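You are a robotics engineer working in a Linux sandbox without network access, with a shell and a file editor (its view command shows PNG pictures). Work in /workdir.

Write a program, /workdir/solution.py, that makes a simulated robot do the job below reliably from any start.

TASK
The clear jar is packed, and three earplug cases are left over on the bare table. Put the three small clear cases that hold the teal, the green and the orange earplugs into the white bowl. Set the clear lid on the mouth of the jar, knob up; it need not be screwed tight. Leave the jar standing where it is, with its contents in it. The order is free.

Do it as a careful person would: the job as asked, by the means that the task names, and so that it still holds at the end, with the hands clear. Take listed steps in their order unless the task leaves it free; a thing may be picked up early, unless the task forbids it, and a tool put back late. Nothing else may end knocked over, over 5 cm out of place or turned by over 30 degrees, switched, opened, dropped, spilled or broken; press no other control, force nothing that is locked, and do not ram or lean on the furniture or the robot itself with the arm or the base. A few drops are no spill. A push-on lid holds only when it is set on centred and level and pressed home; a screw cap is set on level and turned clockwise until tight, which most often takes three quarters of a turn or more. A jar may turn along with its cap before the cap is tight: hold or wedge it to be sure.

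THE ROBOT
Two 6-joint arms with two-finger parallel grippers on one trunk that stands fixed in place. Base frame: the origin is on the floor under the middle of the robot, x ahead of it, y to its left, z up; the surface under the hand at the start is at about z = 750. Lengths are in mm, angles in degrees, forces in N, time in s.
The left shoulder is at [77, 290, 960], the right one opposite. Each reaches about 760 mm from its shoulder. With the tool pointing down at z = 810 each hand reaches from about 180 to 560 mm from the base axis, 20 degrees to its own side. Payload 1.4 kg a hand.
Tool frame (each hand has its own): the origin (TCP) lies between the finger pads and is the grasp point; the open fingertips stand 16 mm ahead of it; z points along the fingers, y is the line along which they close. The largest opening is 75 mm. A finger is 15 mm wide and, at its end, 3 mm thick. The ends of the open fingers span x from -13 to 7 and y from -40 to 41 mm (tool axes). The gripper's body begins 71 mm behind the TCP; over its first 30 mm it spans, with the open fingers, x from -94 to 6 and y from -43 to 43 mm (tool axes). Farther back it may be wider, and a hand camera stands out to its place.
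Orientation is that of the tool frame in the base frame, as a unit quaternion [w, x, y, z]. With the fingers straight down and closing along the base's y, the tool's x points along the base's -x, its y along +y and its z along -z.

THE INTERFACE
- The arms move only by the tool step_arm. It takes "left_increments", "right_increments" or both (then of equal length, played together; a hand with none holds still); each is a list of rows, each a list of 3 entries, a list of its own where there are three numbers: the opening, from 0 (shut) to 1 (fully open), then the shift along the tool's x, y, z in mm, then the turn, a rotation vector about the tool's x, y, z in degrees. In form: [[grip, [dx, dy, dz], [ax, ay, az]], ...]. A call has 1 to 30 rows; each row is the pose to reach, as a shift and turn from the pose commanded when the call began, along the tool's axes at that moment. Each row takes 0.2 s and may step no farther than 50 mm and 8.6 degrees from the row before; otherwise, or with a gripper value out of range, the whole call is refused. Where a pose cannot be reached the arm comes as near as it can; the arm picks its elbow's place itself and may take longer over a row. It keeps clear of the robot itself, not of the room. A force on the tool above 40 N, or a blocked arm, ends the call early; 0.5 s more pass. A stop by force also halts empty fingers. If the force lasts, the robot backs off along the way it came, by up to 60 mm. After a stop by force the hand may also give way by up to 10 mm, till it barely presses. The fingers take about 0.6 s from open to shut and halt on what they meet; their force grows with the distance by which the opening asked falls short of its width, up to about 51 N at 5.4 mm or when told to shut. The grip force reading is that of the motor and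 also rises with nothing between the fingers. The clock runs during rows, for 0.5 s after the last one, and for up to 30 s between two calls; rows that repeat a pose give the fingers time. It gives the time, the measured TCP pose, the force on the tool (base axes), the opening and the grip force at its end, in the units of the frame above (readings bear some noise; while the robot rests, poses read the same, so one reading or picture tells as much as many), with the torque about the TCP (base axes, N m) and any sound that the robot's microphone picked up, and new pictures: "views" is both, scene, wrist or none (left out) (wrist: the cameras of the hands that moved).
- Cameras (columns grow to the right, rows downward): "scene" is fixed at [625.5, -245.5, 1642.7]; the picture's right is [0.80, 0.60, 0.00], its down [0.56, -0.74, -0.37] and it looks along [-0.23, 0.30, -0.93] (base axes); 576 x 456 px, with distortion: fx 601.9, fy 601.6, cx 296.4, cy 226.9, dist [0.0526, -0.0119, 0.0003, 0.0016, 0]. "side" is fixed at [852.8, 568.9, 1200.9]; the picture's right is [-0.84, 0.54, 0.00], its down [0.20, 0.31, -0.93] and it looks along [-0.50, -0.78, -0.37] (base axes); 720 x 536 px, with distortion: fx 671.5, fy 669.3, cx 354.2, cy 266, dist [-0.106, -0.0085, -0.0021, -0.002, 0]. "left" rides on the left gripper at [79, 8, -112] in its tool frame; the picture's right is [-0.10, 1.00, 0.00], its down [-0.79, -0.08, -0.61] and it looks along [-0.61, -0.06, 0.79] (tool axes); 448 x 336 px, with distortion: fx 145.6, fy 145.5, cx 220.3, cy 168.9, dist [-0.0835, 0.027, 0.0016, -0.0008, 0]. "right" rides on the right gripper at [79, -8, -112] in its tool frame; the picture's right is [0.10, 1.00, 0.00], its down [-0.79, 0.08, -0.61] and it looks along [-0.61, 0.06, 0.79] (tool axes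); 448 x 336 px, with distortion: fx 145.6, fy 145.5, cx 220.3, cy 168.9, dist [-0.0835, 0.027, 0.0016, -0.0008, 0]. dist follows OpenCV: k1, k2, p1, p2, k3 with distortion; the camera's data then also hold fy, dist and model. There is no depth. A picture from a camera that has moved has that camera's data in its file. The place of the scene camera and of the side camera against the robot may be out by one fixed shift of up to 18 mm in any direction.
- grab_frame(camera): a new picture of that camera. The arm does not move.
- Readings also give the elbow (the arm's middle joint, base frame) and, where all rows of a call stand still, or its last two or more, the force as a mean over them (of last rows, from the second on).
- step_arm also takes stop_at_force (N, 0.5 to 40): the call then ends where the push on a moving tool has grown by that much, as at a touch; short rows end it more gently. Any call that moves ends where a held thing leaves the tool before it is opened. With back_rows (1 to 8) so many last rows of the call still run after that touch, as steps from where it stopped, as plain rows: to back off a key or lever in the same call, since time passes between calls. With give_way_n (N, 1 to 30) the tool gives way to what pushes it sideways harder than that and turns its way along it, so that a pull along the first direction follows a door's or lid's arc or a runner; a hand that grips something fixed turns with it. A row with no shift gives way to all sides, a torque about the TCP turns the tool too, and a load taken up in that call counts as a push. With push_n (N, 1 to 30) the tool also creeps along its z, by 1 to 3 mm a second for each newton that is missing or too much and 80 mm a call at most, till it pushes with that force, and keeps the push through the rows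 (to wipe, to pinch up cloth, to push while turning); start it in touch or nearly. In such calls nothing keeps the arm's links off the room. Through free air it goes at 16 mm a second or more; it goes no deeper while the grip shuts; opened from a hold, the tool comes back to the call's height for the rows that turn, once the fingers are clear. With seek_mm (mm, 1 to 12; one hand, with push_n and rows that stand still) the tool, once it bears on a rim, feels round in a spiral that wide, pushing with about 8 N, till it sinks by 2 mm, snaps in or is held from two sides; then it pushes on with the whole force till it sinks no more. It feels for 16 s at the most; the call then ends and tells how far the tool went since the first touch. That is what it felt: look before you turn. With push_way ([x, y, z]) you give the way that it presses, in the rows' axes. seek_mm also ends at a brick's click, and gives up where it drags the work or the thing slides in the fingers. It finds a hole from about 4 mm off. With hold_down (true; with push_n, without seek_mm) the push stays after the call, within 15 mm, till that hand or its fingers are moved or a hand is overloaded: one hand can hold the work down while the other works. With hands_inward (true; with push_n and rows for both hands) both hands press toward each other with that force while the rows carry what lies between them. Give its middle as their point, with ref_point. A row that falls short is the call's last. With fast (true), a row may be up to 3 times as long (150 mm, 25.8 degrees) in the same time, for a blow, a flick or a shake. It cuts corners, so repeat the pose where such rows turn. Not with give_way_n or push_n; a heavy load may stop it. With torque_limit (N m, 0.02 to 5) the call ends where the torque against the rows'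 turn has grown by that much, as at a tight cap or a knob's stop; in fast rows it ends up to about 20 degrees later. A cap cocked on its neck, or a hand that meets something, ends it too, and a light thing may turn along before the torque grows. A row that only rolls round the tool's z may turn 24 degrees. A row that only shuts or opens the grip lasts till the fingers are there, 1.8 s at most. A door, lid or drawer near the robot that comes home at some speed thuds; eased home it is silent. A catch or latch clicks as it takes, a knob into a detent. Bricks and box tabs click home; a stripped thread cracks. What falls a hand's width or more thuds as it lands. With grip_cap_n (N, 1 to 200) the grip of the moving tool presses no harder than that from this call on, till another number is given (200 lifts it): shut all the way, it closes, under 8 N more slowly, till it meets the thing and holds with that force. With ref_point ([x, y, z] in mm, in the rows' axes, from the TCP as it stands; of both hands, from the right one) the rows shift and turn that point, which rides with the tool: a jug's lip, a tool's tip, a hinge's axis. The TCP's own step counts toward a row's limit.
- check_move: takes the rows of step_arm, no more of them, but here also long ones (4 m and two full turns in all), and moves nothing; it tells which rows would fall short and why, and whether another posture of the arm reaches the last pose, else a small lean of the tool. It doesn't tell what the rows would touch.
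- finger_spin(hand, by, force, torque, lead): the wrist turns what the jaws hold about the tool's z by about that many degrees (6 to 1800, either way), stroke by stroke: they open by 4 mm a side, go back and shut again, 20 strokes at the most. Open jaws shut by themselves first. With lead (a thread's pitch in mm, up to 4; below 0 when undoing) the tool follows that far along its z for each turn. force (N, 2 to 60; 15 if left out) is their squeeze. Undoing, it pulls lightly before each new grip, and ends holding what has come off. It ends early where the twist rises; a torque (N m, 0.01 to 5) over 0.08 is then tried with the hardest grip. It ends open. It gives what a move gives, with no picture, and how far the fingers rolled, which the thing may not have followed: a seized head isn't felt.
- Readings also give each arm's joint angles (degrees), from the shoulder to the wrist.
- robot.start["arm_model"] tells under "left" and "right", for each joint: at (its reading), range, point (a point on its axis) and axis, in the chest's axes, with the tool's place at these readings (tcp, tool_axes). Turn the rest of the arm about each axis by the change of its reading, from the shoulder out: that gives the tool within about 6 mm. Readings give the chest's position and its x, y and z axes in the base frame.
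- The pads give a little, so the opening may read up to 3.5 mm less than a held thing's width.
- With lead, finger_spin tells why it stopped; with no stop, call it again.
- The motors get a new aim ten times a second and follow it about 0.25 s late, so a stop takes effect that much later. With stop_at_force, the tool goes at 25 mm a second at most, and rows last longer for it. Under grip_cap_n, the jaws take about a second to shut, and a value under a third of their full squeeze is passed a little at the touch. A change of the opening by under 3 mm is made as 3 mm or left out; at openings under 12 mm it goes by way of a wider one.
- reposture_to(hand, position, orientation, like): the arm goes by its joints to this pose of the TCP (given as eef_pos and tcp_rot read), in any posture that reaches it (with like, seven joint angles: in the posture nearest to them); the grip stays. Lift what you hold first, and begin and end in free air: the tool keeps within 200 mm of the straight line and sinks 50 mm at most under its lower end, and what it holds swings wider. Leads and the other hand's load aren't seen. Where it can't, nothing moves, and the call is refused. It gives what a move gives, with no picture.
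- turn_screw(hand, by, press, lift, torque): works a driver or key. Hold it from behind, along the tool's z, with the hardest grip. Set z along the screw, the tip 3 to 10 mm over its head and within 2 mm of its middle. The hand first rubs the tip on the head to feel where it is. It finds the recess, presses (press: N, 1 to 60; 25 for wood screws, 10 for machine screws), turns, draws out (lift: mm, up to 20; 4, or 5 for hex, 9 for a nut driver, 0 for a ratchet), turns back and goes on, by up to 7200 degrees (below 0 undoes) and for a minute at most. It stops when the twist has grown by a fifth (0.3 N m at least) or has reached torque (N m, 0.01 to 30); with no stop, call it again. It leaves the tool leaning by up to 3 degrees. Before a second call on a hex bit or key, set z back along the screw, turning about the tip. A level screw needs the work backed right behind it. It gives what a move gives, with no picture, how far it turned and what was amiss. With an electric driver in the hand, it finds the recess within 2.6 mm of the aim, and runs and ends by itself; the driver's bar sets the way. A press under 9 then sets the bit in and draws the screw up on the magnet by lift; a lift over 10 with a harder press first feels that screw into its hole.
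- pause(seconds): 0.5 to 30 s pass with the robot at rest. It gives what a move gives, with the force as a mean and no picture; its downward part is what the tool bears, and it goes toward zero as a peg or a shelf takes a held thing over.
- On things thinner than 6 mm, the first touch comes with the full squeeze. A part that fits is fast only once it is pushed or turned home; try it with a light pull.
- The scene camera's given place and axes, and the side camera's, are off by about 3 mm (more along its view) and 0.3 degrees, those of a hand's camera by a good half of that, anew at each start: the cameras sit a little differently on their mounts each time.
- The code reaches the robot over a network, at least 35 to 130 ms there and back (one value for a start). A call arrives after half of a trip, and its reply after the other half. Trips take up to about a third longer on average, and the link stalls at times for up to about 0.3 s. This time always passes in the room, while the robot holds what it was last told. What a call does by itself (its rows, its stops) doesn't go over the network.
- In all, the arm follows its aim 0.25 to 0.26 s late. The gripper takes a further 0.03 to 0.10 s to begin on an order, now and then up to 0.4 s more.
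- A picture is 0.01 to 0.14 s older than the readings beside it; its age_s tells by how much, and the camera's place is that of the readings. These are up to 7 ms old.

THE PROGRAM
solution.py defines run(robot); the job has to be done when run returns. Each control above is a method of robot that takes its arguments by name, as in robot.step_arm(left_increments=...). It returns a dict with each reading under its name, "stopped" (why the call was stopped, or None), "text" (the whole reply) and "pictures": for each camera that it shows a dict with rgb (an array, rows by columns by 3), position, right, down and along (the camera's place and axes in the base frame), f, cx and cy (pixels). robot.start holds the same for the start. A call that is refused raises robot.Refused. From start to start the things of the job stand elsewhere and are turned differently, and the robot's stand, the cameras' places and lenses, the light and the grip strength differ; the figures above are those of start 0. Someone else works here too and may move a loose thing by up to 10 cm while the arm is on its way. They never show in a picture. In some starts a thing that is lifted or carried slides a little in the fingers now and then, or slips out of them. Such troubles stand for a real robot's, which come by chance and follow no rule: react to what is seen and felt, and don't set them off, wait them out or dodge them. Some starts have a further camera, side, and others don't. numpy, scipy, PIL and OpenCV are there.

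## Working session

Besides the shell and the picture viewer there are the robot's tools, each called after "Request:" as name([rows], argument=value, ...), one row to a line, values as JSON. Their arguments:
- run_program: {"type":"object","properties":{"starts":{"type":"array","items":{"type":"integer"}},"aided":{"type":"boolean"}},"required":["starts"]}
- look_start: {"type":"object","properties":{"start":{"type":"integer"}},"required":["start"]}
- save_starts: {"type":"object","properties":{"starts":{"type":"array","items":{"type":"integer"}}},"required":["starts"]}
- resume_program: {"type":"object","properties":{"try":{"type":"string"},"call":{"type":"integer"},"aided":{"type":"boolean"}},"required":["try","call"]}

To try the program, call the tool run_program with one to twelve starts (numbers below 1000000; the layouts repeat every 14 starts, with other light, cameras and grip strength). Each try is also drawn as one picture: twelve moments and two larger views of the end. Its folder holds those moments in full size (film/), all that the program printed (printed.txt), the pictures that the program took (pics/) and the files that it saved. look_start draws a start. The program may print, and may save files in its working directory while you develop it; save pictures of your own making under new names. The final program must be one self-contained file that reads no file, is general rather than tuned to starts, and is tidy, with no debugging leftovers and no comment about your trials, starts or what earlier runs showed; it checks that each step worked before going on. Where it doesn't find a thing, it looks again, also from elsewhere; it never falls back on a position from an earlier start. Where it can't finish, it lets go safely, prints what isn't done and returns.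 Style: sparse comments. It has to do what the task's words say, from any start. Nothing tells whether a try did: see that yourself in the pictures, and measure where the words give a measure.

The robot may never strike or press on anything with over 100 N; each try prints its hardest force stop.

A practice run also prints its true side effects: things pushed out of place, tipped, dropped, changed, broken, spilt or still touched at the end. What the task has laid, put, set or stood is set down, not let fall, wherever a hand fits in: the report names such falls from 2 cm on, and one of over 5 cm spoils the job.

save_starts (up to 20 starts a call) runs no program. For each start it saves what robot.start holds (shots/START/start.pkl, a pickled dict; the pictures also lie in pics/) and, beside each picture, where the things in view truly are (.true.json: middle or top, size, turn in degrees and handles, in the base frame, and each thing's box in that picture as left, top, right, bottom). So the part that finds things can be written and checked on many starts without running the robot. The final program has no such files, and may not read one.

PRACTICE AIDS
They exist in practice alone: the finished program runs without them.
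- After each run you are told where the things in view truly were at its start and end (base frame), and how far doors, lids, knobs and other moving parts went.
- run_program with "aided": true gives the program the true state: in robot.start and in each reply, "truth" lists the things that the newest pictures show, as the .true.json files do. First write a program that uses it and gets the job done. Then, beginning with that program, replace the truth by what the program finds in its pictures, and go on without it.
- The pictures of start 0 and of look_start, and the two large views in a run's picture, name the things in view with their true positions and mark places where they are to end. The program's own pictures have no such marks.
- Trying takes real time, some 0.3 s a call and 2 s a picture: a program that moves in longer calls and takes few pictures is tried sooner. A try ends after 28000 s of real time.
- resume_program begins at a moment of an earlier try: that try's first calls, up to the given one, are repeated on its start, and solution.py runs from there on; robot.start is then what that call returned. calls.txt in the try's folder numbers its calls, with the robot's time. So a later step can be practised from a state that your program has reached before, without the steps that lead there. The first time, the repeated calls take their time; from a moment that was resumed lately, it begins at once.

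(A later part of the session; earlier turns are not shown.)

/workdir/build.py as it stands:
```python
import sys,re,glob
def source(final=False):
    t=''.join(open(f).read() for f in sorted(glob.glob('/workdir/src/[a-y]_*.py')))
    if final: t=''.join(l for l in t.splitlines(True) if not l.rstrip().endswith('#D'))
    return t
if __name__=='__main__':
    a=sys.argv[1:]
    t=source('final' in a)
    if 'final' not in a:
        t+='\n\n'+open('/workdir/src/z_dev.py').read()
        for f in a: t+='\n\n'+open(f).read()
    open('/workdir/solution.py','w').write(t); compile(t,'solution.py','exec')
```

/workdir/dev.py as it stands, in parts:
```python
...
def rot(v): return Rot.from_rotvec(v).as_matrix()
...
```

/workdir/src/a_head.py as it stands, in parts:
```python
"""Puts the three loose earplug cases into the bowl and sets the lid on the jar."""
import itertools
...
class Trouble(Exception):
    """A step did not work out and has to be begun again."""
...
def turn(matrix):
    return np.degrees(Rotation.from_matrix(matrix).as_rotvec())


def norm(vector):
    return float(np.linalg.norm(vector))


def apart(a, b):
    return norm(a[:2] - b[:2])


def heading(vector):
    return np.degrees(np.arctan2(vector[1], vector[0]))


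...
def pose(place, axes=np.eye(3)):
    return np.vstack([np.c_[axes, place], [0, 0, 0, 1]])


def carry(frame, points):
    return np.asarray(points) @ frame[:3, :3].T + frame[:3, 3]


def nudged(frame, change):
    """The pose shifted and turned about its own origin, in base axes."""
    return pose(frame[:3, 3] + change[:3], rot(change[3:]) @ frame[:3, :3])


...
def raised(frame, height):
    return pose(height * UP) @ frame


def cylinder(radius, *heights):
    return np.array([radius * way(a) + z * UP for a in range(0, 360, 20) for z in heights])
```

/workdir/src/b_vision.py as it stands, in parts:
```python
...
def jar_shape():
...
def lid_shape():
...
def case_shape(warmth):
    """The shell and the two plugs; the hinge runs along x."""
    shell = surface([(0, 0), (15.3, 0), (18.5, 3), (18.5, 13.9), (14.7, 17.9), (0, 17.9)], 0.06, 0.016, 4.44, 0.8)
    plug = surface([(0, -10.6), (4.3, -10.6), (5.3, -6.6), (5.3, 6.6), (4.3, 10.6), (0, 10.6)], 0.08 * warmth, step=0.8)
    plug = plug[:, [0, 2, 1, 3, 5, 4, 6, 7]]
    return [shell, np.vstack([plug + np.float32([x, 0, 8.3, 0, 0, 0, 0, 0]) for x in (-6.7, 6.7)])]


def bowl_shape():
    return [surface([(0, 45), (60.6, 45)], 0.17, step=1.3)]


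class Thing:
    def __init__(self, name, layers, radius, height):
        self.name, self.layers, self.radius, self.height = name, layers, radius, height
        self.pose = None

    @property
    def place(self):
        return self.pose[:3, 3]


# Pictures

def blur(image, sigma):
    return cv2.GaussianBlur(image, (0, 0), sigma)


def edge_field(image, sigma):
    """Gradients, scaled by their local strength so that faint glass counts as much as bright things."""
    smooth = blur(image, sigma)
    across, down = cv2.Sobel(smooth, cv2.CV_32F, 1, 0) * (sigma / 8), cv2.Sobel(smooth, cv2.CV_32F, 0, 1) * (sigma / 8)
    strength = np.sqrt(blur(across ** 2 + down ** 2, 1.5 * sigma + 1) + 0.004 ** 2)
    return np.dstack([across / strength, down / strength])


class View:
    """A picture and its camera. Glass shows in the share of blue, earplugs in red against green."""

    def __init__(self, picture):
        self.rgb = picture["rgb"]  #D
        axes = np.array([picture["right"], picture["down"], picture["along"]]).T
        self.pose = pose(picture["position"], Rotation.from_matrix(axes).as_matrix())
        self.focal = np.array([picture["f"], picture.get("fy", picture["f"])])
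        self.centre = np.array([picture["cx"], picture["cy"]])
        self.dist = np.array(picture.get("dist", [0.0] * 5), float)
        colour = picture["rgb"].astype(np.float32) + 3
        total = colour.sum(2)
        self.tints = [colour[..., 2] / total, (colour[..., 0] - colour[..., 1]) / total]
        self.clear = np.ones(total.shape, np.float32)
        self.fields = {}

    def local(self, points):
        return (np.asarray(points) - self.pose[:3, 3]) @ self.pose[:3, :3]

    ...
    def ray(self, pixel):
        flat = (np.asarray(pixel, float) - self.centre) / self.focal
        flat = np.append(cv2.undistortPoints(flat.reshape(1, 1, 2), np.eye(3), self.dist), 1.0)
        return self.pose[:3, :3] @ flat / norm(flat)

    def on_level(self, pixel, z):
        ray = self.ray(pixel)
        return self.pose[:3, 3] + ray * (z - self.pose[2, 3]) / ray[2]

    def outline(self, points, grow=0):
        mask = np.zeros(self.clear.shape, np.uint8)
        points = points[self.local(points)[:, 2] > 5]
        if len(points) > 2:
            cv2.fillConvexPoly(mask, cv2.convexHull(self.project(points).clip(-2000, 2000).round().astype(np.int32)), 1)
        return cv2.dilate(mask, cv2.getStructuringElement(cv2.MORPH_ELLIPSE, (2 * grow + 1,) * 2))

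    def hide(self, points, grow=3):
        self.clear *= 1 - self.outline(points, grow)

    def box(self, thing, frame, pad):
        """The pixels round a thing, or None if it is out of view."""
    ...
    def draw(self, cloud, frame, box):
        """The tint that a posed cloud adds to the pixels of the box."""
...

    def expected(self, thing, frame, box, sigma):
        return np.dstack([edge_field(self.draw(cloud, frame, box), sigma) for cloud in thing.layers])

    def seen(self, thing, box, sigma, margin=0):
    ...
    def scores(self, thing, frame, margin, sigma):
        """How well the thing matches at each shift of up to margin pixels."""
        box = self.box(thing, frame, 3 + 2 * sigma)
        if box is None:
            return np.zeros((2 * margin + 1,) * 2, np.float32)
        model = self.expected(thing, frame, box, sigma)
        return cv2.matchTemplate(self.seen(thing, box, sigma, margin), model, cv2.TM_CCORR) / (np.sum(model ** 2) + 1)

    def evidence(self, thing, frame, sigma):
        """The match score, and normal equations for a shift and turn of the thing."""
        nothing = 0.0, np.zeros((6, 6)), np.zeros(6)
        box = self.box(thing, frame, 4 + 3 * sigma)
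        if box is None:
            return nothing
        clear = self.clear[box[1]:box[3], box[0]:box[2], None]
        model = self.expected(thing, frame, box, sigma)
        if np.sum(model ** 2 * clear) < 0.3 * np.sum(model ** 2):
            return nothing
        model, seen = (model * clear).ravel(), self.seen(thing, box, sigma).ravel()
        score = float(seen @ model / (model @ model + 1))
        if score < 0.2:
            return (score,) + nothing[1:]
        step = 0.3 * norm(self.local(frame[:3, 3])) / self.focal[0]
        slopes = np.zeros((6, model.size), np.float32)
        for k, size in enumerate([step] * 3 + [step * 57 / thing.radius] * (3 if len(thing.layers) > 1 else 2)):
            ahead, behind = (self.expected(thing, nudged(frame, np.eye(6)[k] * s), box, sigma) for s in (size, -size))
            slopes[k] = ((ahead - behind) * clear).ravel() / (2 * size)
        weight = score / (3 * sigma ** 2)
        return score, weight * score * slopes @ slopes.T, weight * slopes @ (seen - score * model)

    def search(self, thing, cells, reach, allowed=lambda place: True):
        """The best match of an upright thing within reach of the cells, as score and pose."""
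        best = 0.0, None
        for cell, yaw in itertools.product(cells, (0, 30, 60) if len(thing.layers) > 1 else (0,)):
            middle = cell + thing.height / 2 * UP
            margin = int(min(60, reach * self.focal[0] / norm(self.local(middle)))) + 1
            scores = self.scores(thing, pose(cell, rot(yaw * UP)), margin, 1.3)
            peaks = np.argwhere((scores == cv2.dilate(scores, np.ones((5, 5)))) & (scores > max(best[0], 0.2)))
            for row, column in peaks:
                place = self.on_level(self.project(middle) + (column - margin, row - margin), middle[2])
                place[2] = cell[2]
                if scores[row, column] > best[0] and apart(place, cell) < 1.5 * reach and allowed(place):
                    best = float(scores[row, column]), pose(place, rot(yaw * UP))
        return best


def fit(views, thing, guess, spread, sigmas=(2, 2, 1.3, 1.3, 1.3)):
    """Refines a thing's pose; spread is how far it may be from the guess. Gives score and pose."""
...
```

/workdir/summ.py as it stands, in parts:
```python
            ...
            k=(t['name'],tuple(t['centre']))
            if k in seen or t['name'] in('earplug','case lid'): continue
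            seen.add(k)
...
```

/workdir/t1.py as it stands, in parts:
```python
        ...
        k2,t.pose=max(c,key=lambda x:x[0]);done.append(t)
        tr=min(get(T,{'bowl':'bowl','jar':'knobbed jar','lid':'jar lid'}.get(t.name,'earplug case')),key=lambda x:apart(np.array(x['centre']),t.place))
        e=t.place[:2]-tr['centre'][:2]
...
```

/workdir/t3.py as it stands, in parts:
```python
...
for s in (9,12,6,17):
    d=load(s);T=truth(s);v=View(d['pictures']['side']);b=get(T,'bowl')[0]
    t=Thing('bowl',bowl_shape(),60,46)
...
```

View /workdir/v/a.png

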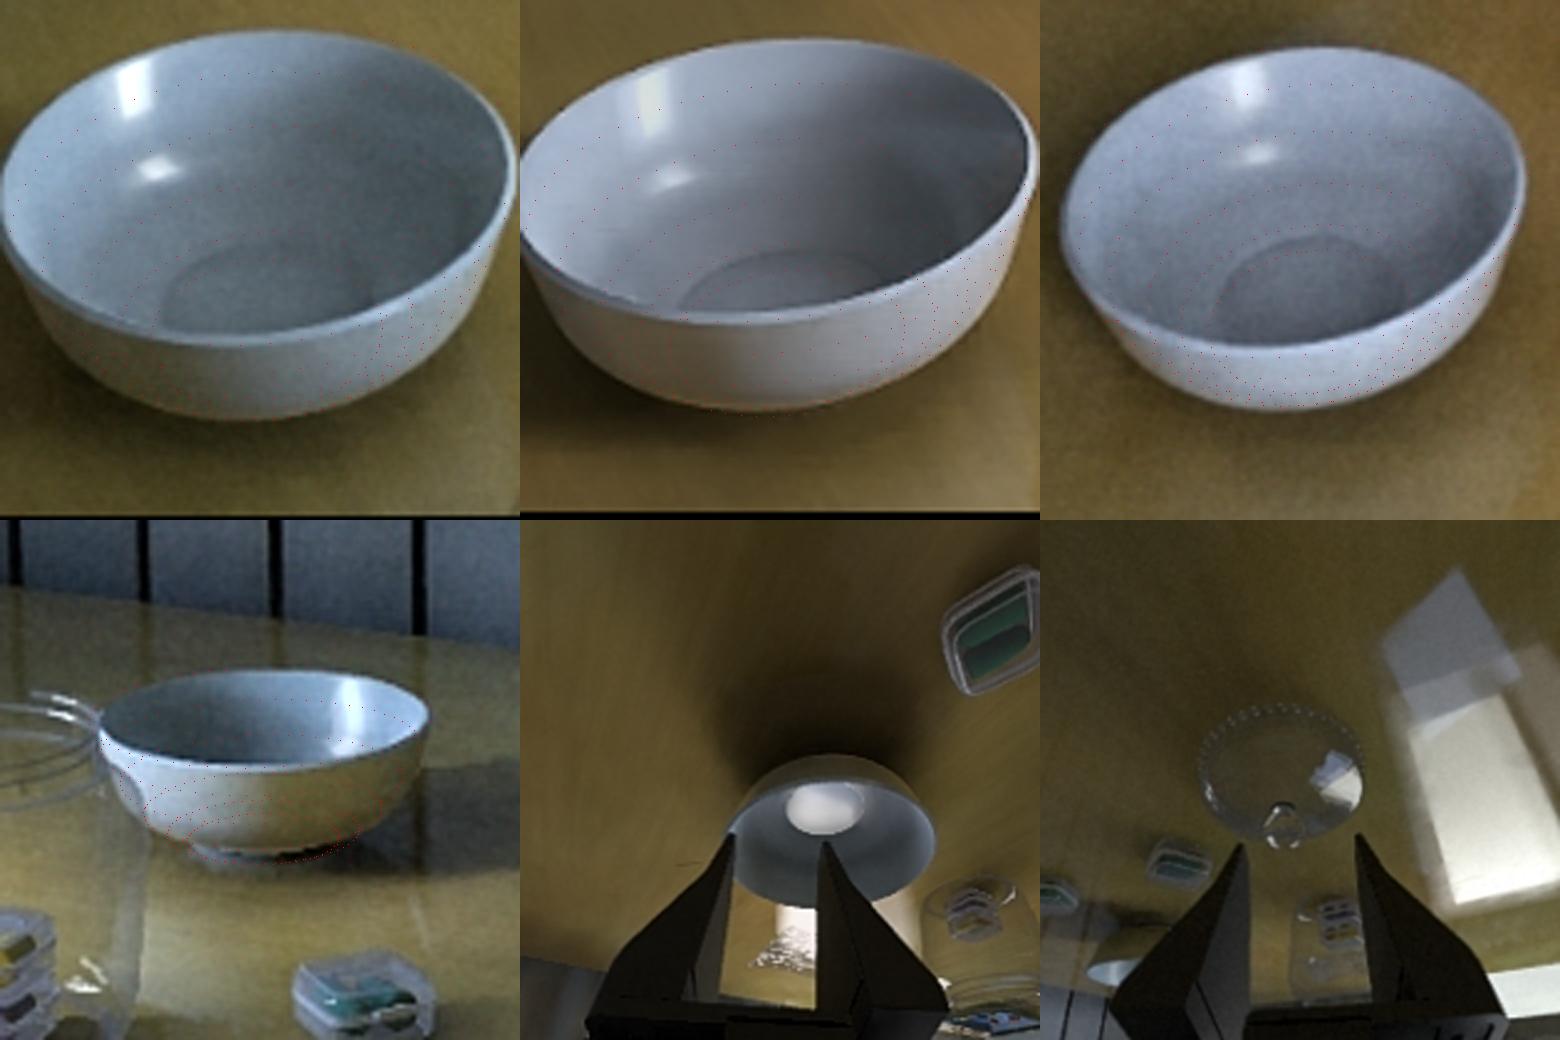

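```bash
cd /workdir; python - <<'E'
import re
t=open('src/b_vision.py').read()
a=t.index('class Thing:');b=t.index('# Pictures')
t=t[:a]+'''class Thing:
    """Something to be seen (layers) and avoided (skyline, its top as radius and height)."""

    def __init__(self, name, layers, skyline):
        self.name, self.layers = name, layers
        self.skyline = np.vstack([np.linspace(a, b, 12) for a, b in zip(skyline, skyline[1:])])
        self.radius, self.height = self.skyline.max(0)
        self.pose = None

    @property
    def place(self):
        return self.pose[:3, 3]

    def top(self, radius):
        return np.interp(radius, *self.skyline.T)

    def clearance(self, points):
        r, z = np.hypot(*(points[:, :2] - self.place[:2]).T), points[:, 2] - self.place[2]
        distance = np.hypot(r[:, None] - self.skyline[:, 0], z[:, None] - self.skyline[:, 1]).min(1)
        return float(np.where((z < self.top(r)) & (r < self.radius), -distance, distance).min())


def make_jar():
    return Thing("jar", jar_shape(), [(0, 100), (37, 100), (49, 78), (50, 0)])


def make_lid():
    return Thing("lid", lid_shape(), [(0, 44), (9, 42), (10, 19), (39, 15), (40, 0)])


def make_bowl():
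    return Thing("bowl", bowl_shape(), [(0, 7), (25, 7), (38, 13), (47, 23), (57, 46), (60, 46), (61, 0)])


def make_case(name, warmth):
    case = Thing(name, case_shape(warmth), [(0, 18), (21, 18), (22, 0)])
    case.warmth = warmth
    return case


'''+t[b:]
t=t.replace('''        self.fields = {}

    def local''','''        self.fields = {}
        self.overlapping = []

    def local''')
t=t.replace('''    def expected(self, thing, frame, box, sigma):
        return np.dstack([edge_field(self.draw(cloud, frame, box), sigma) for cloud in thing.layers])
''','''    def expected(self, thing, frame, box, sigma, behind=0):
        return np.dstack([edge_field(self.draw(cloud, frame, box) + behind, sigma) for cloud in thing.layers])
''')
t=t.replace('''        model = self.expected(thing, frame, box, sigma)
        if np.sum''','''        rest = 0
        if thing in self.overlapping:
            rest = sum(self.draw(other.layers[0], other.pose, box) for other in self.overlapping if other is not thing)
        model = self.expected(thing, frame, box, sigma, rest)
        if np.sum''')
t=t.replace('''            ahead, behind = (self.expected(thing, nudged(frame, np.eye(6)[k] * s), box, sigma) for s in (size, -size))
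            slopes[k] = ((ahead - behind) * clear).ravel() / (2 * size)''','''            plus, minus = (self.expected(thing, nudged(frame, np.eye(6)[k] * s), box, sigma, rest) for s in (size, -size))
            slopes[k] = ((plus - minus) * clear).ravel() / (2 * size)''')
t=t.replace('''            margin = int(min(60, reach * self.focal[0] / norm(self.local(middle)))) + 1''','''            margin = int(min(70, reach * self.focal[0] / norm(self.local(middle)))) + 1''')
t=t.replace("apart(place, cell) < 1.5 * reach","apart(place, cell) < reach")
t+='''def aim_camera(view, things, margin):
    """Turns the view's camera to where the things match best, all together."""
    votes = sum(cv2.dilate(np.maximum(view.scores(thing, thing.pose, margin, 2.5), 0), np.ones((7, 7))) ** 2
                for thing in things)
    row, column = np.unravel_index(blur(votes, 2).argmax(), votes.shape)
    if votes.max() > 0.1:
        pixel = view.centre - (0, 50)
        swing = np.cross(view.ray(pixel + (column - margin, row - margin)), view.ray(pixel))
        view.pose = nudged(view.pose, np.r_[0, 0, 0, np.degrees(swing)])


def register(view, things, target, mount, guess, spread, sigmas):
    """Fits the tool that bears the camera to the things, which may give a little. Gives the tool and the scores."""
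    tool = view.pose @ np.linalg.inv(mount)
    give = np.concatenate([[20, 20, 20] if thing is target else [1.5, 1.5, 5] for thing in things])
    hold = np.diag(1 / np.square(np.r_[spread, 0.01, give]))
    mapped = [thing.pose for thing in things]
    state = np.zeros(len(hold))
    for sigma in sigmas:
        state[:6] = gap(tool, guess)
        matrix, vector, scores, own = hold.copy(), -hold @ state, {}, []
        for k, (thing, frame) in enumerate(zip(things, mapped)):
            # unknowns: the tool, the map's scale, then each thing's x, y and yaw
            own.append(np.zeros((6, len(hold))))
            own[k][:2, 6] = (frame[:3, 3] - guess[:3, 3])[:2]
            own[k][[0, 1, 5], 7 + 3 * k + np.arange(3)] = 1
            thing.pose = nudged(frame, own[k] @ state)
            link = own[k].copy()
            link[:, :6] = -np.eye(6)
            link[:3, 3:6] = np.radians(np.cross(thing.place - tool[:3, 3], np.eye(3)).T)
            scores[thing], curve, slope = view.evidence(thing, thing.pose, sigma)
            if scores[thing] > (0.2 if sigma > 2 else 0.45):
                matrix, vector = matrix + link.T @ curve @ link, vector + link.T @ slope
        step = np.linalg.solve(matrix, vector)
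        state, tool = state + step, nudged(tool, step[:6])
        view.pose = tool @ mount
    found = {thing: nudged(frame, part @ state) for thing, frame, part in zip(things, mapped, own)}
    for thing, frame in zip(things, mapped):
        thing.pose = frame
    return tool, found, scores


'''
open('src/b_vision.py','w').write(t)
E
cat > src/c_arm.py <<'E'
# Arms

def facing(azimuth, pitch=0.0, lean=0.0):
    """Tool axes with the fingers down, then swung forward by pitch and sideways by lean."""
    return rot(azimuth * UP) @ rot([lean, 0, 0]) @ rot([0, -pitch, 0]) @ np.diag([-1.0, 1.0, -1.0])


def finger_points(opening, side):
    points = []
    for back in np.linspace(0, 1, 12):
        across = np.linspace(-5 - 89 * back, 7, 2 + int(6 * back))
        points += itertools.product(across, side * (opening / 2 + np.array([0, 3 + 19 * back])), [16 - 87 * back])
    return np.array(points)


def hand_points(opening):
    body = itertools.product(np.linspace(-96, 8, 5), np.linspace(-52, 52, 5), (-71, -100))
    wrist = itertools.product(np.linspace(-120, 15, 5), np.linspace(-58, 58, 5), (-115, -150, -190))
    camera = itertools.product((30, 60, 95), (-22, 22), (-98, -128))
    return np.vstack([finger_points(opening, 1), finger_points(opening, -1), *body, *wrist, *camera])


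class Arm:
    JOINTS = [0, 1, 3, 4, 5, 6]
    FRICTION = np.array([0.15, 0.65, 0.4, 0.3, 0.12, 0.1])

    def __init__(self, robot, side):
        self.robot, self.side, self.state = robot, side, robot.start
        self.outward = 1 if side == "left" else -1
        model = robot.start["arm_model"][side]
        chest = pose(robot.start["chest position"], np.array(robot.start["chest axes"]).T)
        self.zero = np.array(model["at"])[self.JOINTS]
        self.limits = np.array(model["range"])[self.JOINTS].T
        self.pivots = carry(chest, model["point"])[self.JOINTS]
        self.axles = np.array(model["axis"])[self.JOINTS] @ chest[:3, :3].T
        self.axles /= np.linalg.norm(self.axles, axis=1, keepdims=True)
        self.home = chest @ pose(model["tcp"], np.array(model["tool_axes"]).T)
        self.aim = self.read
        self.error = np.zeros(6)
        self.lag = {1: self.FRICTION.copy(), -1: self.FRICTION.copy()}
        self.grip, self.seen, self.adrift = 75.0, False, False

    @property
    def read(self):
        return pose(self.state[self.side + "_eef_pos"],
                    Rotation.from_quat(np.roll(self.state[self.side + "_tcp_rot"], -1)).as_matrix())

    @property
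    def tool(self):
        """Where the tool truly is: the reading, corrected by what the hand camera saw last."""
        return nudged(self.read, self.error)

    @property
    def opening(self):
        return self.state[self.side + "_opening"]

    def bearing(self, place):
        return heading(place - self.pivots[0])

    def forward(self, angles):
        chain, axles, pivots = np.eye(4), [], []
        for axle, pivot, spin in zip(self.axles, self.pivots, rot(self.axles * (angles - self.zero)[:, None])):
            axles.append(chain[:3, :3] @ axle)
            pivots.append(carry(chain, pivot))
            chain = chain @ pose(pivot - spin @ pivot, spin)
        return chain @ self.home, np.array(axles), np.array(pivots)

    def solve(self, goal):
        """Joint angles for a pose as read, and by how much they miss it."""
        angles, weight = self.zero.copy(), np.array([1, 1, 1, 3.5, 3.5, 3.5])
        for _ in range(40):
            frame, axles, pivots = self.forward(angles)
            miss = gap(goal, frame) * weight
            if norm(miss) < 0.05:
                break
            slopes = np.c_[np.radians(np.cross(axles, frame[:3, 3] - pivots)), axles] * weight
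            step = np.linalg.solve(slopes @ slopes.T + 0.01 * np.eye(6), slopes @ miss)
            angles = np.clip(angles + step * min(1, 20 / np.abs(step).max()), *self.limits)
        return angles, norm(miss)

    def reaches(self, goal, elbow=40, margin=5):
        angles, miss = self.solve(nudged(goal, -self.error))
        return miss < 1 and angles[2] > elbow and min(*(angles - self.limits[0]), *(self.limits[1] - angles)) > margin

    def rows(self, frames):
        steps = [np.linalg.inv(self.aim) @ frame for frame in frames]
        return {self.side + "_increments": [[self.grip / 75, step[:3, 3].tolist(), turn(step[:3, :3]).tolist()]
                                            for step in steps]}

    def route(self, *goals):
        """Poses along the joints' straight way from the tool through the goals."""
        stops = [self.solve(frame)[0] for frame in (self.read, *(nudged(goal, -self.error) for goal in goals))]
        return [nudged(self.forward(angles)[0], self.error)
                for a, b in zip(stops, stops[1:]) for angles in np.linspace(a, b, 9)[1:]]

    def allowed(self, frames):
        rows = self.rows([nudged(frame, -self.error) for frame in frames])
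        try:
            text = self.robot.check_move(**rows)["text"]
            if "every row is in reach" not in text: log("check_move:", text[:300])  #D
            return "every row is in reach" in self.robot.check_move(**rows)["text"]
        except self.robot.Refused:
            return False

    def play(self, frames, **options):
        for first in range(0, len(frames), 30):
            part = frames[first:first + 30]
            self.state = self.robot.step_arm(**self.rows(part), views="none", **options)
            self.aim = part[-1]
            if self.state["stopped"] or "out of reach" in self.state["text"]:
                self.aim, self.adrift = self.read, True
                log(self.state["text"])  #D
                raise Trouble(f"the {self.side} arm stopped: {self.state['stopped'] or 'out of reach'}")

    def glide(self, angles, stride):
        start = self.solve(self.aim)[0]
        length = np.abs(np.diff([self.forward(a)[0][:3, 3] for a in np.linspace(start, angles, 5)], axis=0)).sum()
        swing = norm(gap(self.forward(angles)[0], self.aim)[3:])
        count = int(max(length / stride, swing / 4.5, np.abs(angles - start).max() / 6)) + 1
        shares = np.arange(1, count + 1) / count
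        frames = [self.forward(start + (angles - start) * s * s * (3 - 2 * s))[0] for s in shares]
        self.play(frames + frames[-1:] * 3)

    def move(self, goal, stride=25, within=None, tries=4):
        """Goes to a true pose, aiming each joint past it by the lag that its friction causes."""
        wanted, miss = self.solve(nudged(goal, -self.error))
        if miss > 3:
            raise Trouble(f"the {self.side} arm cannot reach there")
        for _ in range(tries if within else 1):
            before = self.solve(self.read)[0]
            change = wanted - before
            lag = self.solve(self.aim)[0] - before
            lead = np.where(change > 0, self.lag[1], -self.lag[-1])
            stuck = (np.abs(change) < 1.5) & (lag * change > 0) & (np.abs(lag) > np.abs(lead))
            lead = np.where(stuck | (np.abs(change) < 0.06), lag.clip(-1.6, 1.6), lead)
            self.glide(np.clip(wanted + lead, *self.limits), stride)
            after = self.solve(self.read)[0]
            for sign, known in self.lag.items():
                slid = sign * (after - before) > 0.15
                now = np.clip(sign * (wanted + lead - after), 0, 2.2 * self.FRICTION)
                known[slid] = (known + now)[slid] / 2
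            log("  move", self.side, "goal", goal[:3, 3], "off", gap(self.tool, goal), "change", change.round(2).tolist(), "lag", (wanted + lead - after).round(2).tolist(), "F", self.state[self.side + "_mean force"] if self.side + "_mean force" in self.state else None)  #D
            if not within or (np.abs(gap(self.tool, goal)[:3]) < within).all():
                break

    def set_grip(self, width, force=200):
        self.grip = width
        self.play([self.aim] * 4, grip_cap_n=force)
        log("  grip", width, self.opening, self.state[self.side + "_grip_force"])  #D

    def view(self):
        """A picture from the hand's camera with the hand masked, and the camera's pose on the tool."""
        view = View(self.robot.grab_frame(camera=self.side)["pictures"][self.side])
        mount = np.linalg.inv(self.read) @ view.pose
        view.pose = self.tool @ mount
        body = list(itertools.product((-96, 8), (-52, 52), (-68, -110)))
        for part in finger_points(self.opening, 1), finger_points(self.opening, -1), body:
            view.hide(carry(self.tool, part))
        return view, mount


E
cat > src/d_job.py <<'E'
# The job

FLAT = [9, 9, 0.01, 0.01, 0.01, 20]
GRID = [np.array([x, y, TABLE]) for x in range(240, 850, 120) for y in range(-360, 361, 120)]
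CASE_CORNERS = np.array(list(itertools.product((-16, 0, 16), (-16, 0, 16), (0, 18))), float)
KNOB = 35.0
SEAT = 88.0


class Job:
    def __init__(self, robot):
        self.robot = robot
        self.left, self.right = Arm(robot, "left"), Arm(robot, "right")
        self.bowl, self.jar, self.lid = make_bowl(), make_jar(), make_lid()
        self.loose = [make_case("orange case", 1), make_case("teal or green case", -1), make_case("teal or green case", -1)]
        self.filled = np.zeros((0, 2))
        self.held, self.hold = None, None

    def standing(self, but=None):
        things = [self.bowl, self.jar, self.lid, *self.loose]
        return [thing for thing in things if thing.pose is not None and thing is not self.held and thing is not but]

    def camera(self, name):
        return View(self.robot.grab_frame(camera=name)["pictures"][name])

    def hide_contents(self, view):
        if self.jar.pose is not None:
            view.hide(carry(self.jar.pose, cylinder(23, 1, 39)), 2)

    def find(self, view, thing, cells, reach, others):
        def allowed(place):
            return all(apart(place, other.place) > 0.8 * (other.radius + thing.radius) - 10 for other in others)

        guess = view.search(thing, cells, reach, allowed)[1]
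        if guess is None:
            return 0.0, None
        turns = (0, 90) if len(thing.layers) > 1 else (0,)
        return max((fit([view], thing, nudged(guess, np.r_[0, 0, 0, 0, 0, a]), FLAT) for a in turns), key=lambda f: f[0])

    def survey(self):
        view = self.camera("scene")
        found = []
        for thing in [self.bowl, self.jar, self.lid, *self.loose]:
            score, frame = fit([view], thing, thing.pose, FLAT) if thing.pose is not None else (0, None)
            if score < 0.62:
                score, frame = self.find(view, thing, GRID, 88, found)
            thing.pose = frame if score > 0.55 else None
            found += [thing] if thing.pose is not None else []
            log("survey", thing.name, round(score, 2), frame[:3, 3], round(heading(frame[:3, 0])), versus(thing, frame))  #D
        inside = view.outline(carry(self.bowl.pose, cylinder(52, 45))) > 0
        tint = blur(view.tints[1], 1)
        marked = np.argwhere(inside & (np.abs(tint - np.median(tint[inside])) > 0.07))
        self.filled = np.array([view.on_level(spot[::-1], TABLE + 22)[:2] for spot in marked[::3]]).reshape(-1, 2) - self.bowl.place[:2]
        log("filled", len(self.filled))  #D

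    def look(self, arm, target, near=False):
        view, mount = arm.view()
        if self.held in self.loose:
            view.hide(carry(arm.tool @ self.hold, CASE_CORNERS * 1.15))
        things = self.standing()
        guess = arm.tool
        if not near:
            aim_camera(view, things, 30 if arm.seen else 45)
        self.hide_contents(view)
        if self.held is self.lid:
            self.lid.pose = view.pose @ np.linalg.inv(mount) @ self.hold
            view.hide(carry(self.lid.pose, cylinder(40, 0, 18))) if not near else None
        spread = [4, 4, 4, 1.5, 1.5, 1.5] if near else [15, 15, 15, 5, 5, 5]
        sigmas = (3, 2, 2, 1.3, 1.3, 1.3) if near else (5, 5, 3, 3, 3, 2, 2, 1.3, 1.3, 1.3)
        tool, found, scores = register(view, things, target, mount, guess, spread, sigmas)
        error = gap(tool, arm.read)
        log("look", target.name, "err", error, "moved", gap(found[target], target.pose)[[0, 1, 5]], {t.name[:3] + str(i): round(s, 2) for i, (t, s) in enumerate(scores.items())})  #D
        snap(view, found, "look")  #D
        if scores[target] < 0.45 or norm(error[:3]) > 45 or norm(error[3:]) > 13:
            raise Trouble(f"the {target.name} is not where it was")
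        arm.error, arm.seen, target.pose = error, True, found[target]
        return view, mount

    def room(self, frames, opening, but=None):
        """The least distance from the hand and its load to what stands about."""
        points = hand_points(opening)
        if self.held is not None:
            load = cylinder(self.held.radius, 0, 18)
            points = np.vstack([points, carry(self.hold, load)])
        return min(thing.clearance(carry(frame, points)) for frame in frames for thing in self.standing(but))

    def travel(self, arm, goal, stride=30):
        here = arm.tool
        for lift in 0, 30, 60, 100, 140:
            level = max(here[2, 3], goal[2, 3]) + lift
            ends = [raised(frame, level - frame[2, 3]) for frame in (here, goal)]
            ends = [end for end in ends if arm.reaches(end, 20, 1)] if lift else []
            route = arm.route(*ends, goal)
            least = min(25, self.room([here, goal], arm.grip) - 3)
            if self.room(route, arm.grip) > least and arm.allowed(route[1::2]):
                for frame in *ends, goal:
                    arm.move(frame, stride)
                return
        raise Trouble(f"the {arm.side} arm has no free way")

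    def park(self, arm):
        spot = pose([230, 380 * arm.outward if arm is self.left else -300, 980], facing(0))
        if self.standing():
            self.travel(arm, spot)
        else:
            arm.move(spot)

    def case_grasp(self, arm, case):
        options = []
        for quarter, pitch, lean in itertools.product(range(4), (0, 8, 16, 26, 36), (0, 5, -5, 10, -10, 16, -16)):
            azimuth = heading(case.pose[:3, 0]) + 90 * quarter
            roll = abs((azimuth - arm.bearing(case.place) + 180) % 360 - 180)
            axes = facing(azimuth, pitch, lean)
            cost = 0.1 * roll + 0.3 * abs(pitch - 8) + 1.2 * abs(lean) + 14 * (quarter % 2 == 0)
            cost += 0.05 * norm(turn(axes @ arm.tool[:3, :3].T))
            if roll < 110:
                tips = carry(pose(np.zeros(3), axes), np.vstack([finger_points(44, side) for side in (1, -1)]))
                middle = case.place - axes @ [-2, 0, 10]
                options.append((cost, pose([*middle[:2], TABLE + 2.5 - tips[:, 2].min()], axes)))
        for least in 14, 7:
            for _, grasp in sorted(options, key=lambda option: option[0]):
                column = [raised(grasp, z) for z in (100, 60, 30, 0)]
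                if (self.room(column, 56, case) > least and arm.reaches(grasp) and arm.reaches(column[0])
                        and arm.allowed(column)):
                    return grasp
        raise Trouble(f"the {case.name} cannot be reached")

    def pick_case(self, arm, case):
        grasp = self.case_grasp(arm, case)
        log("grasp", grasp[:3, 3], arm.solve(grasp)[0], "z", grasp[:3, 2] * 57)  #D
        arm.grip = 56
        self.travel(arm, raised(grasp, 100))
        self.look(arm, case)
        grasp = self.case_grasp(arm, case)
        log("grasp", grasp[:3, 3], arm.solve(grasp)[0], "z", grasp[:3, 2] * 57)  #D
        offset = np.linalg.inv(case.pose) @ grasp
        self.travel(arm, raised(grasp, 45), 15)
        self.look(arm, case, True)
        arm.move(raised(case.pose @ offset, 22), 10, (3, 3, 6))
        self.look(arm, case, True)
        arm.move(case.pose @ offset, 8, (2.5, 2.5, 2))
        arm.set_grip(0, 25)
        tell("gripped")  #D
        self.held, self.hold = case, np.linalg.inv(arm.tool) @ case.pose
        self.hold[1, 3] = 0
        arm.move(raised(arm.tool, 50), 12)
        tell("lifted")  #D
        if not 29 < arm.opening < 40:
            raise Trouble(f"the {case.name} is not in the hand")

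    def bowl_spot(self, arm):
        """The lowest pose at which the held case rests in the bowl, leaving room for the next."""
        azimuth = arm.bearing(self.bowl.place)
        middle = self.bowl.place + 35 * UP
        pitch = next((p for p in range(16, 62, 3) if all(
            arm.reaches(pose(middle + 20 * way(azimuth) + z * UP, facing(azimuth, p)), 36) for z in (0, 65))), None)
        if pitch is None:
            raise Trouble("the bowl is out of reach")
        axes = facing(azimuth, pitch)
        points = np.vstack([carry(self.hold, CASE_CORNERS), hand_points(46)]) @ axes.T
        centre = axes @ carry(self.hold, [0, 0, 9])
        points -= centre
        options = []
        for radius, angle in [(0, 0), *itertools.product((11, 20, 26), range(0, 360, 30))]:
            spot = radius * way(azimuth + angle)
            flat = (points + spot)[:, :2]
            floor = self.bowl.top(np.hypot(*flat.T))
            if len(self.filled):
                covered = (np.linalg.norm(flat[:, None] - self.filled, axis=2) < 8).any(1)
                floor = np.where(covered, np.maximum(floor, 30), floor)
            height = (floor - points[:, 2]).max()
            cost = height if len(self.filled) else height + 0.8 * norm(spot - 20 * way(azimuth))
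            options.append((cost, height, self.bowl.place + spot + height * UP - centre))
        cost, height, place = min(options, key=lambda option: option[0])
        log("bowl spot", pitch, height, place + centre - self.bowl.place)  #D
        return pose(place, axes)

    def put_case(self, arm, case):
        spot = self.bowl_spot(arm)
        self.travel(arm, raised(spot, TABLE + 95 - spot[2, 3]), 20)
        self.look(arm, self.bowl)
        spot = self.bowl_spot(arm)
        arm.move(raised(spot, 25), 12, (3, 3, 8))
        arm.move(spot, 6)
        tell("over bowl")  #D
        if arm.opening < 25:
            raise Trouble(f"the {case.name} slipped")
        arm.set_grip(46)
        self.held = None
        self.loose.remove(case)
        tell("released")  #D
        arm.move(raised(spot, 65), 12)

    def lid_pitch(self, arm):
        azimuth = arm.bearing(self.jar.place)
        for pitch in range(16, 56, 2):
            if all(arm.reaches(pose(self.jar.place + (SEAT + KNOB + z) * UP, facing(azimuth, pitch)), 52) for z in (0, 45)):
                return pitch
        raise Trouble("the jar is out of reach")

    def pick_lid(self, arm):
        def grasp():
            axes = facing(arm.bearing(self.lid.place), self.lid_pitch(arm))
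            return pose(self.lid.place + KNOB * UP - axes @ [-1, 0, 4], axes)

        arm.grip = 45
        self.travel(arm, raised(grasp(), 85))
        self.look(arm, self.lid)
        self.travel(arm, raised(grasp(), 40), 15)
        self.look(arm, self.lid, True)
        goal = grasp()
        arm.move(raised(goal, 12), 8, (1.5, 1.5, 5))
        before = self.lid.place
        self.look(arm, self.lid, True)
        arm.move(pose(self.lid.place - before) @ goal, 5, (1.2, 1.2, 2))
        arm.set_grip(0, 30)
        tell("gripped")  #D
        self.held, self.hold = self.lid, np.linalg.inv(arm.tool) @ self.lid.pose
        arm.move(raised(arm.tool, 40), 10)
        tell("lifted")  #D
        self.check_hold(arm, *arm.view())

    def check_hold(self, arm, view, mount):
        tool = view.pose @ np.linalg.inv(mount)
        score, self.lid.pose = fit([view], self.lid, tool @ self.hold, [4, 4, 4, 5, 5, 1], (3, 3, 2, 2, 1.3, 1.3, 1.3))
        log("hold", round(score, 2), gap(self.lid.pose, tool @ self.hold), "knob", carry(np.linalg.inv(tool) @ self.lid.pose, KNOB * UP), "axis", self.lid.pose[:2, 2] * 57.3)  #D
        self.hold = np.linalg.inv(tool) @ self.lid.pose
        snap(view, {self.lid: self.lid.pose}, "hold")  #D

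    def over_jar(self, arm, height):
        """The tool's pose with the held lid level and centred, so high over its seat."""
        axes = facing(arm.bearing(self.jar.place), self.lid_pitch(arm) if False else 0)
        now = arm.tool[:3, :3]
        axes = rot((arm.bearing(self.jar.place) - heading(now[:, 1]) + 90) * UP) @ now
        axes = rot(np.degrees(np.cross(axes @ self.hold[:3, 2], UP))) @ axes
        return pose(self.jar.place + (SEAT + height) * UP - axes @ self.hold[:3, 3], axes)

    def put_lid(self, arm):
        self.travel(arm, self.over_jar(arm, 42), 18)
        self.look(arm, self.jar)
        for height in 30, 22, 16:
            arm.move(self.over_jar(arm, height), 6, (1, 1, 3))
            self.look_lid(arm)
        arm.move(self.over_jar(arm, 8), 3)
        self.look_lid(arm)
        arm.move(self.over_jar(arm, -2), 3)
        self.look_lid(arm)
        arm.set_grip(40)
        tell("released")  #D
        self.held = None
        arm.move(raised(arm.tool, 35), 8)
        tell("clear")  #D

    def look_lid(self, arm):
        view, mount = arm.view()
        self.hide_contents(view)
        view.overlapping = [self.lid, self.jar]
        tool = guess = arm.tool
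        for sigmas in (3, 2, 2), (1.3, 1.3), (1.3, 1.3):
            self.lid.pose = tool @ self.hold
            tool, found, scores = register(view, self.standing(), self.jar, mount, guess, [4, 4, 4, 1.5, 1.5, 1.5], sigmas)
            self.jar.pose = found[self.jar]
            score, self.lid.pose = fit([view], self.lid, tool @ self.hold, [2, 2, 2, 2, 2, 1], sigmas)
            self.hold = np.linalg.inv(tool) @ self.lid.pose
        arm.error = gap(tool, arm.read)
        log("lid", round(score, 2), round(scores[self.jar], 2), "err", arm.error, "knob", carry(self.hold, KNOB * UP), "rel", self.lid.place - self.jar.place, self.lid.pose[:2, 2] * 57.3, "true", lid_truth())  #D
        snap(view, {self.lid: self.lid.pose, self.jar: self.jar.pose}, "lid")  #D

    def run(self):
        self.park(self.right)
        self.park(self.left)
        self.survey()
        while self.loose:
            case = min(self.loose, key=lambda case: apart(case.place, self.bowl.place))
            self.pick_case(self.right, case)
            self.put_case(self.right, case)
            self.park(self.right)
            self.survey()
        self.pick_lid(self.left)
        self.put_lid(self.left)
        self.park(self.left)


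def run(robot):
    Job(robot).run()
E
cat > src/z_dev.py <<'E'
import pickle,time,traceback
np.set_printoptions(precision=1,suppress=True,linewidth=250)
class DEV: out=None;truth={};robot=None;pics=[];n=0;calls=0;all=[]
def log(*a):
    if DEV.out: print('[%d]'%DEV.calls,*a,file=DEV.out,flush=True)
NAMES={'bowl':'bowl','jar':'knobbed jar','lid':'jar lid'}
def tpos(t): return np.array(t['centre'] if 'centre' in t else t.get('top',[0,0,0]),float)
def versus(thing,frame):
    T=[t for t in DEV.all if t['name']==NAMES.get(thing.name,'earplug case')]
    if not T or frame is None: return ''
    return 'vs true %s'%min((frame[:2,3]-tpos(t)[:2] for t in T),key=norm)
def lid_truth():
    a=[t for t in DEV.all if t['name']=='jar lid'];b=[t for t in DEV.all if t['name']=='knobbed jar']
    if a and b: return '%s tilt %s'%(tpos(a[0])-tpos(b[0])+[0,0,28],a[0].get('tilt'))
def tell(tag):
    if not DEV.all: return log(tag)
    DEV.robot.grab_frame(camera='scene')
    log(tag,[(t['name'][:5],tpos(t).round().astype(int).tolist(),t.get('tilt'),t.get('now')) for t in DEV.all if t['name'] in('earplug case','jar lid','knobbed jar','bowl') or t['name']=='case lid' and abs(t.get('now',0))>2])
def snap(view,found,tag):
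    H,W=view.clear.shape;im=np.zeros((H,W),np.float32)
    for t,f in found.items():
        if f is not None and view.box(t,f,0): im+=view.draw(t.layers[0],f,(0,0,W,H))
    a=np.linalg.norm(edge_field(im,1),axis=2);b=np.linalg.norm(edge_field(view.tints[0],1),axis=2)*(.4+.6*view.clear)
    o=np.clip(np.dstack([b,b,a])*150,0,255).astype(np.uint8)
    cv2.imwrite('o_%03d_%s.png'%(DEV.calls,tag),np.hstack([view.rgb[...,::-1],o]))
class Spy:
    def __init__(s,r): s.r=r;s.start=r.start;s.Refused=r.Refused
    def __getattr__(s,n):
        def f(**k):
            rep=getattr(s.r,n)(**k);DEV.calls+=1
            if rep.get('truth') and rep.get('pictures'): DEV.all=rep['truth']
            return rep
        return f
_run=run
def run(robot):
    cv2.setNumThreads(1)
    DEV.out=open('out.txt','w');DEV.robot=Spy(robot);t0=time.time()
    try: _run(DEV.robot)
    except Exception:
        log(traceback.format_exc());print(traceback.format_exc()[-400:])
    log('real time',time.time()-t0)
E
python build.py
```

```text
(no output)
```

Request:
run_program(starts=[0], aided=true)

```text
start 0: the program ran to its end; ended at 215 s after 151 calls; force stops 0; side effects: none; picture: runs/005_start0/film.png
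truly, at the start (base frame, mm): earplug case middle [456.0, 34.0, 755.0], turned -19.0 degrees; bowl middle [654.0, -113.0, 773.0], turned 10.0 degrees; earplug case middle [459.0, -67.0, 755.0], turned 125.0 degrees; earplug case middle [374.0, 14.0, 755.0], turned -106.0 degrees; jar lid middle [460.0, 120.0, 772.0], turned 180.0 degrees; knobbed jar middle [620.0, 53.0, 800.0], turned -12.0 degrees; case lid middle [374.0, 14.0, 765.0], turned to -0.0 degrees (shut 0.0, open 170.0); earplug middle [375.0, 21.0, 757.0], turned 167.0 degrees; earplug middle [373.0, 7.0, 757.0], turned -13.0 degrees; case lid middle [456.0, 34.0, 765.0], turned to -0.0 degrees (shut 0.0, open 170.0); earplug middle [449.0, 35.0, 757.0], turned -106.0 degrees; case lid middle [459.0, -67.0, 765.0], turned to -0.0 degrees (shut 0.0, open 170.0); earplug middle [462.0, 32.0, 757.0], turned 74.0 degrees; earplug middle [455.0, -62.0, 757.0], turned -142.0 degrees; earplug middle [464.0, -72.0, 757.0], turned 38.0 degrees; earplug middle [613.0, 54.0, 777.0]
truly, at the end (base frame, mm): earplug case middle [642.0, -120.0, 762.0], turned -72.0 degrees; bowl middle [652.0, -115.0, 773.0], turned 13.0 degrees; earplug case middle [678.0, -106.0, 769.0], turned 109.0 degrees; earplug case middle [673.0, -114.0, 785.0], turned -72.0 degrees; jar lid middle [630.0, 49.0, 867.0], turned -178.0 degrees; knobbed jar middle [620.0, 53.0, 800.0], turned -12.0 degrees
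truly, parts that move: case lid turns from 0 (shut) to 170 (open) degrees: -0 at the start, -0 to -0 on the way, -0 at the end; case lid turns from 0 (shut) to 170 (open) degrees: -0 at the start, -0 to -0 on the way, -0 at the end; case lid turns from 0 (shut) to 170 (open) degrees: -0 at the start, -0 to -0 on the way, -0 at the end; case lid turns from 0 (shut) to 170 (open) degrees: -0 at the start, -0 to -0 on the way, -0 at the end; case lid turns from 0 (shut) to 170 (open) degrees: -0 at the start, -0 to -0 on the way, -0 at the end; case lid turns from 0 (shut) to 170 (open) degrees: -0 at the start, -0 to -0 on the way, -0 at the end; case lid turns from 0 (shut) to 170 (open) degrees: -0 at the start, -0 to -0 on the way, -0 at the end; case lid turns from 0 (shut) to 170 (open) degrees: -0 at the start, -0 to -0 on the way, -0 at the end
```

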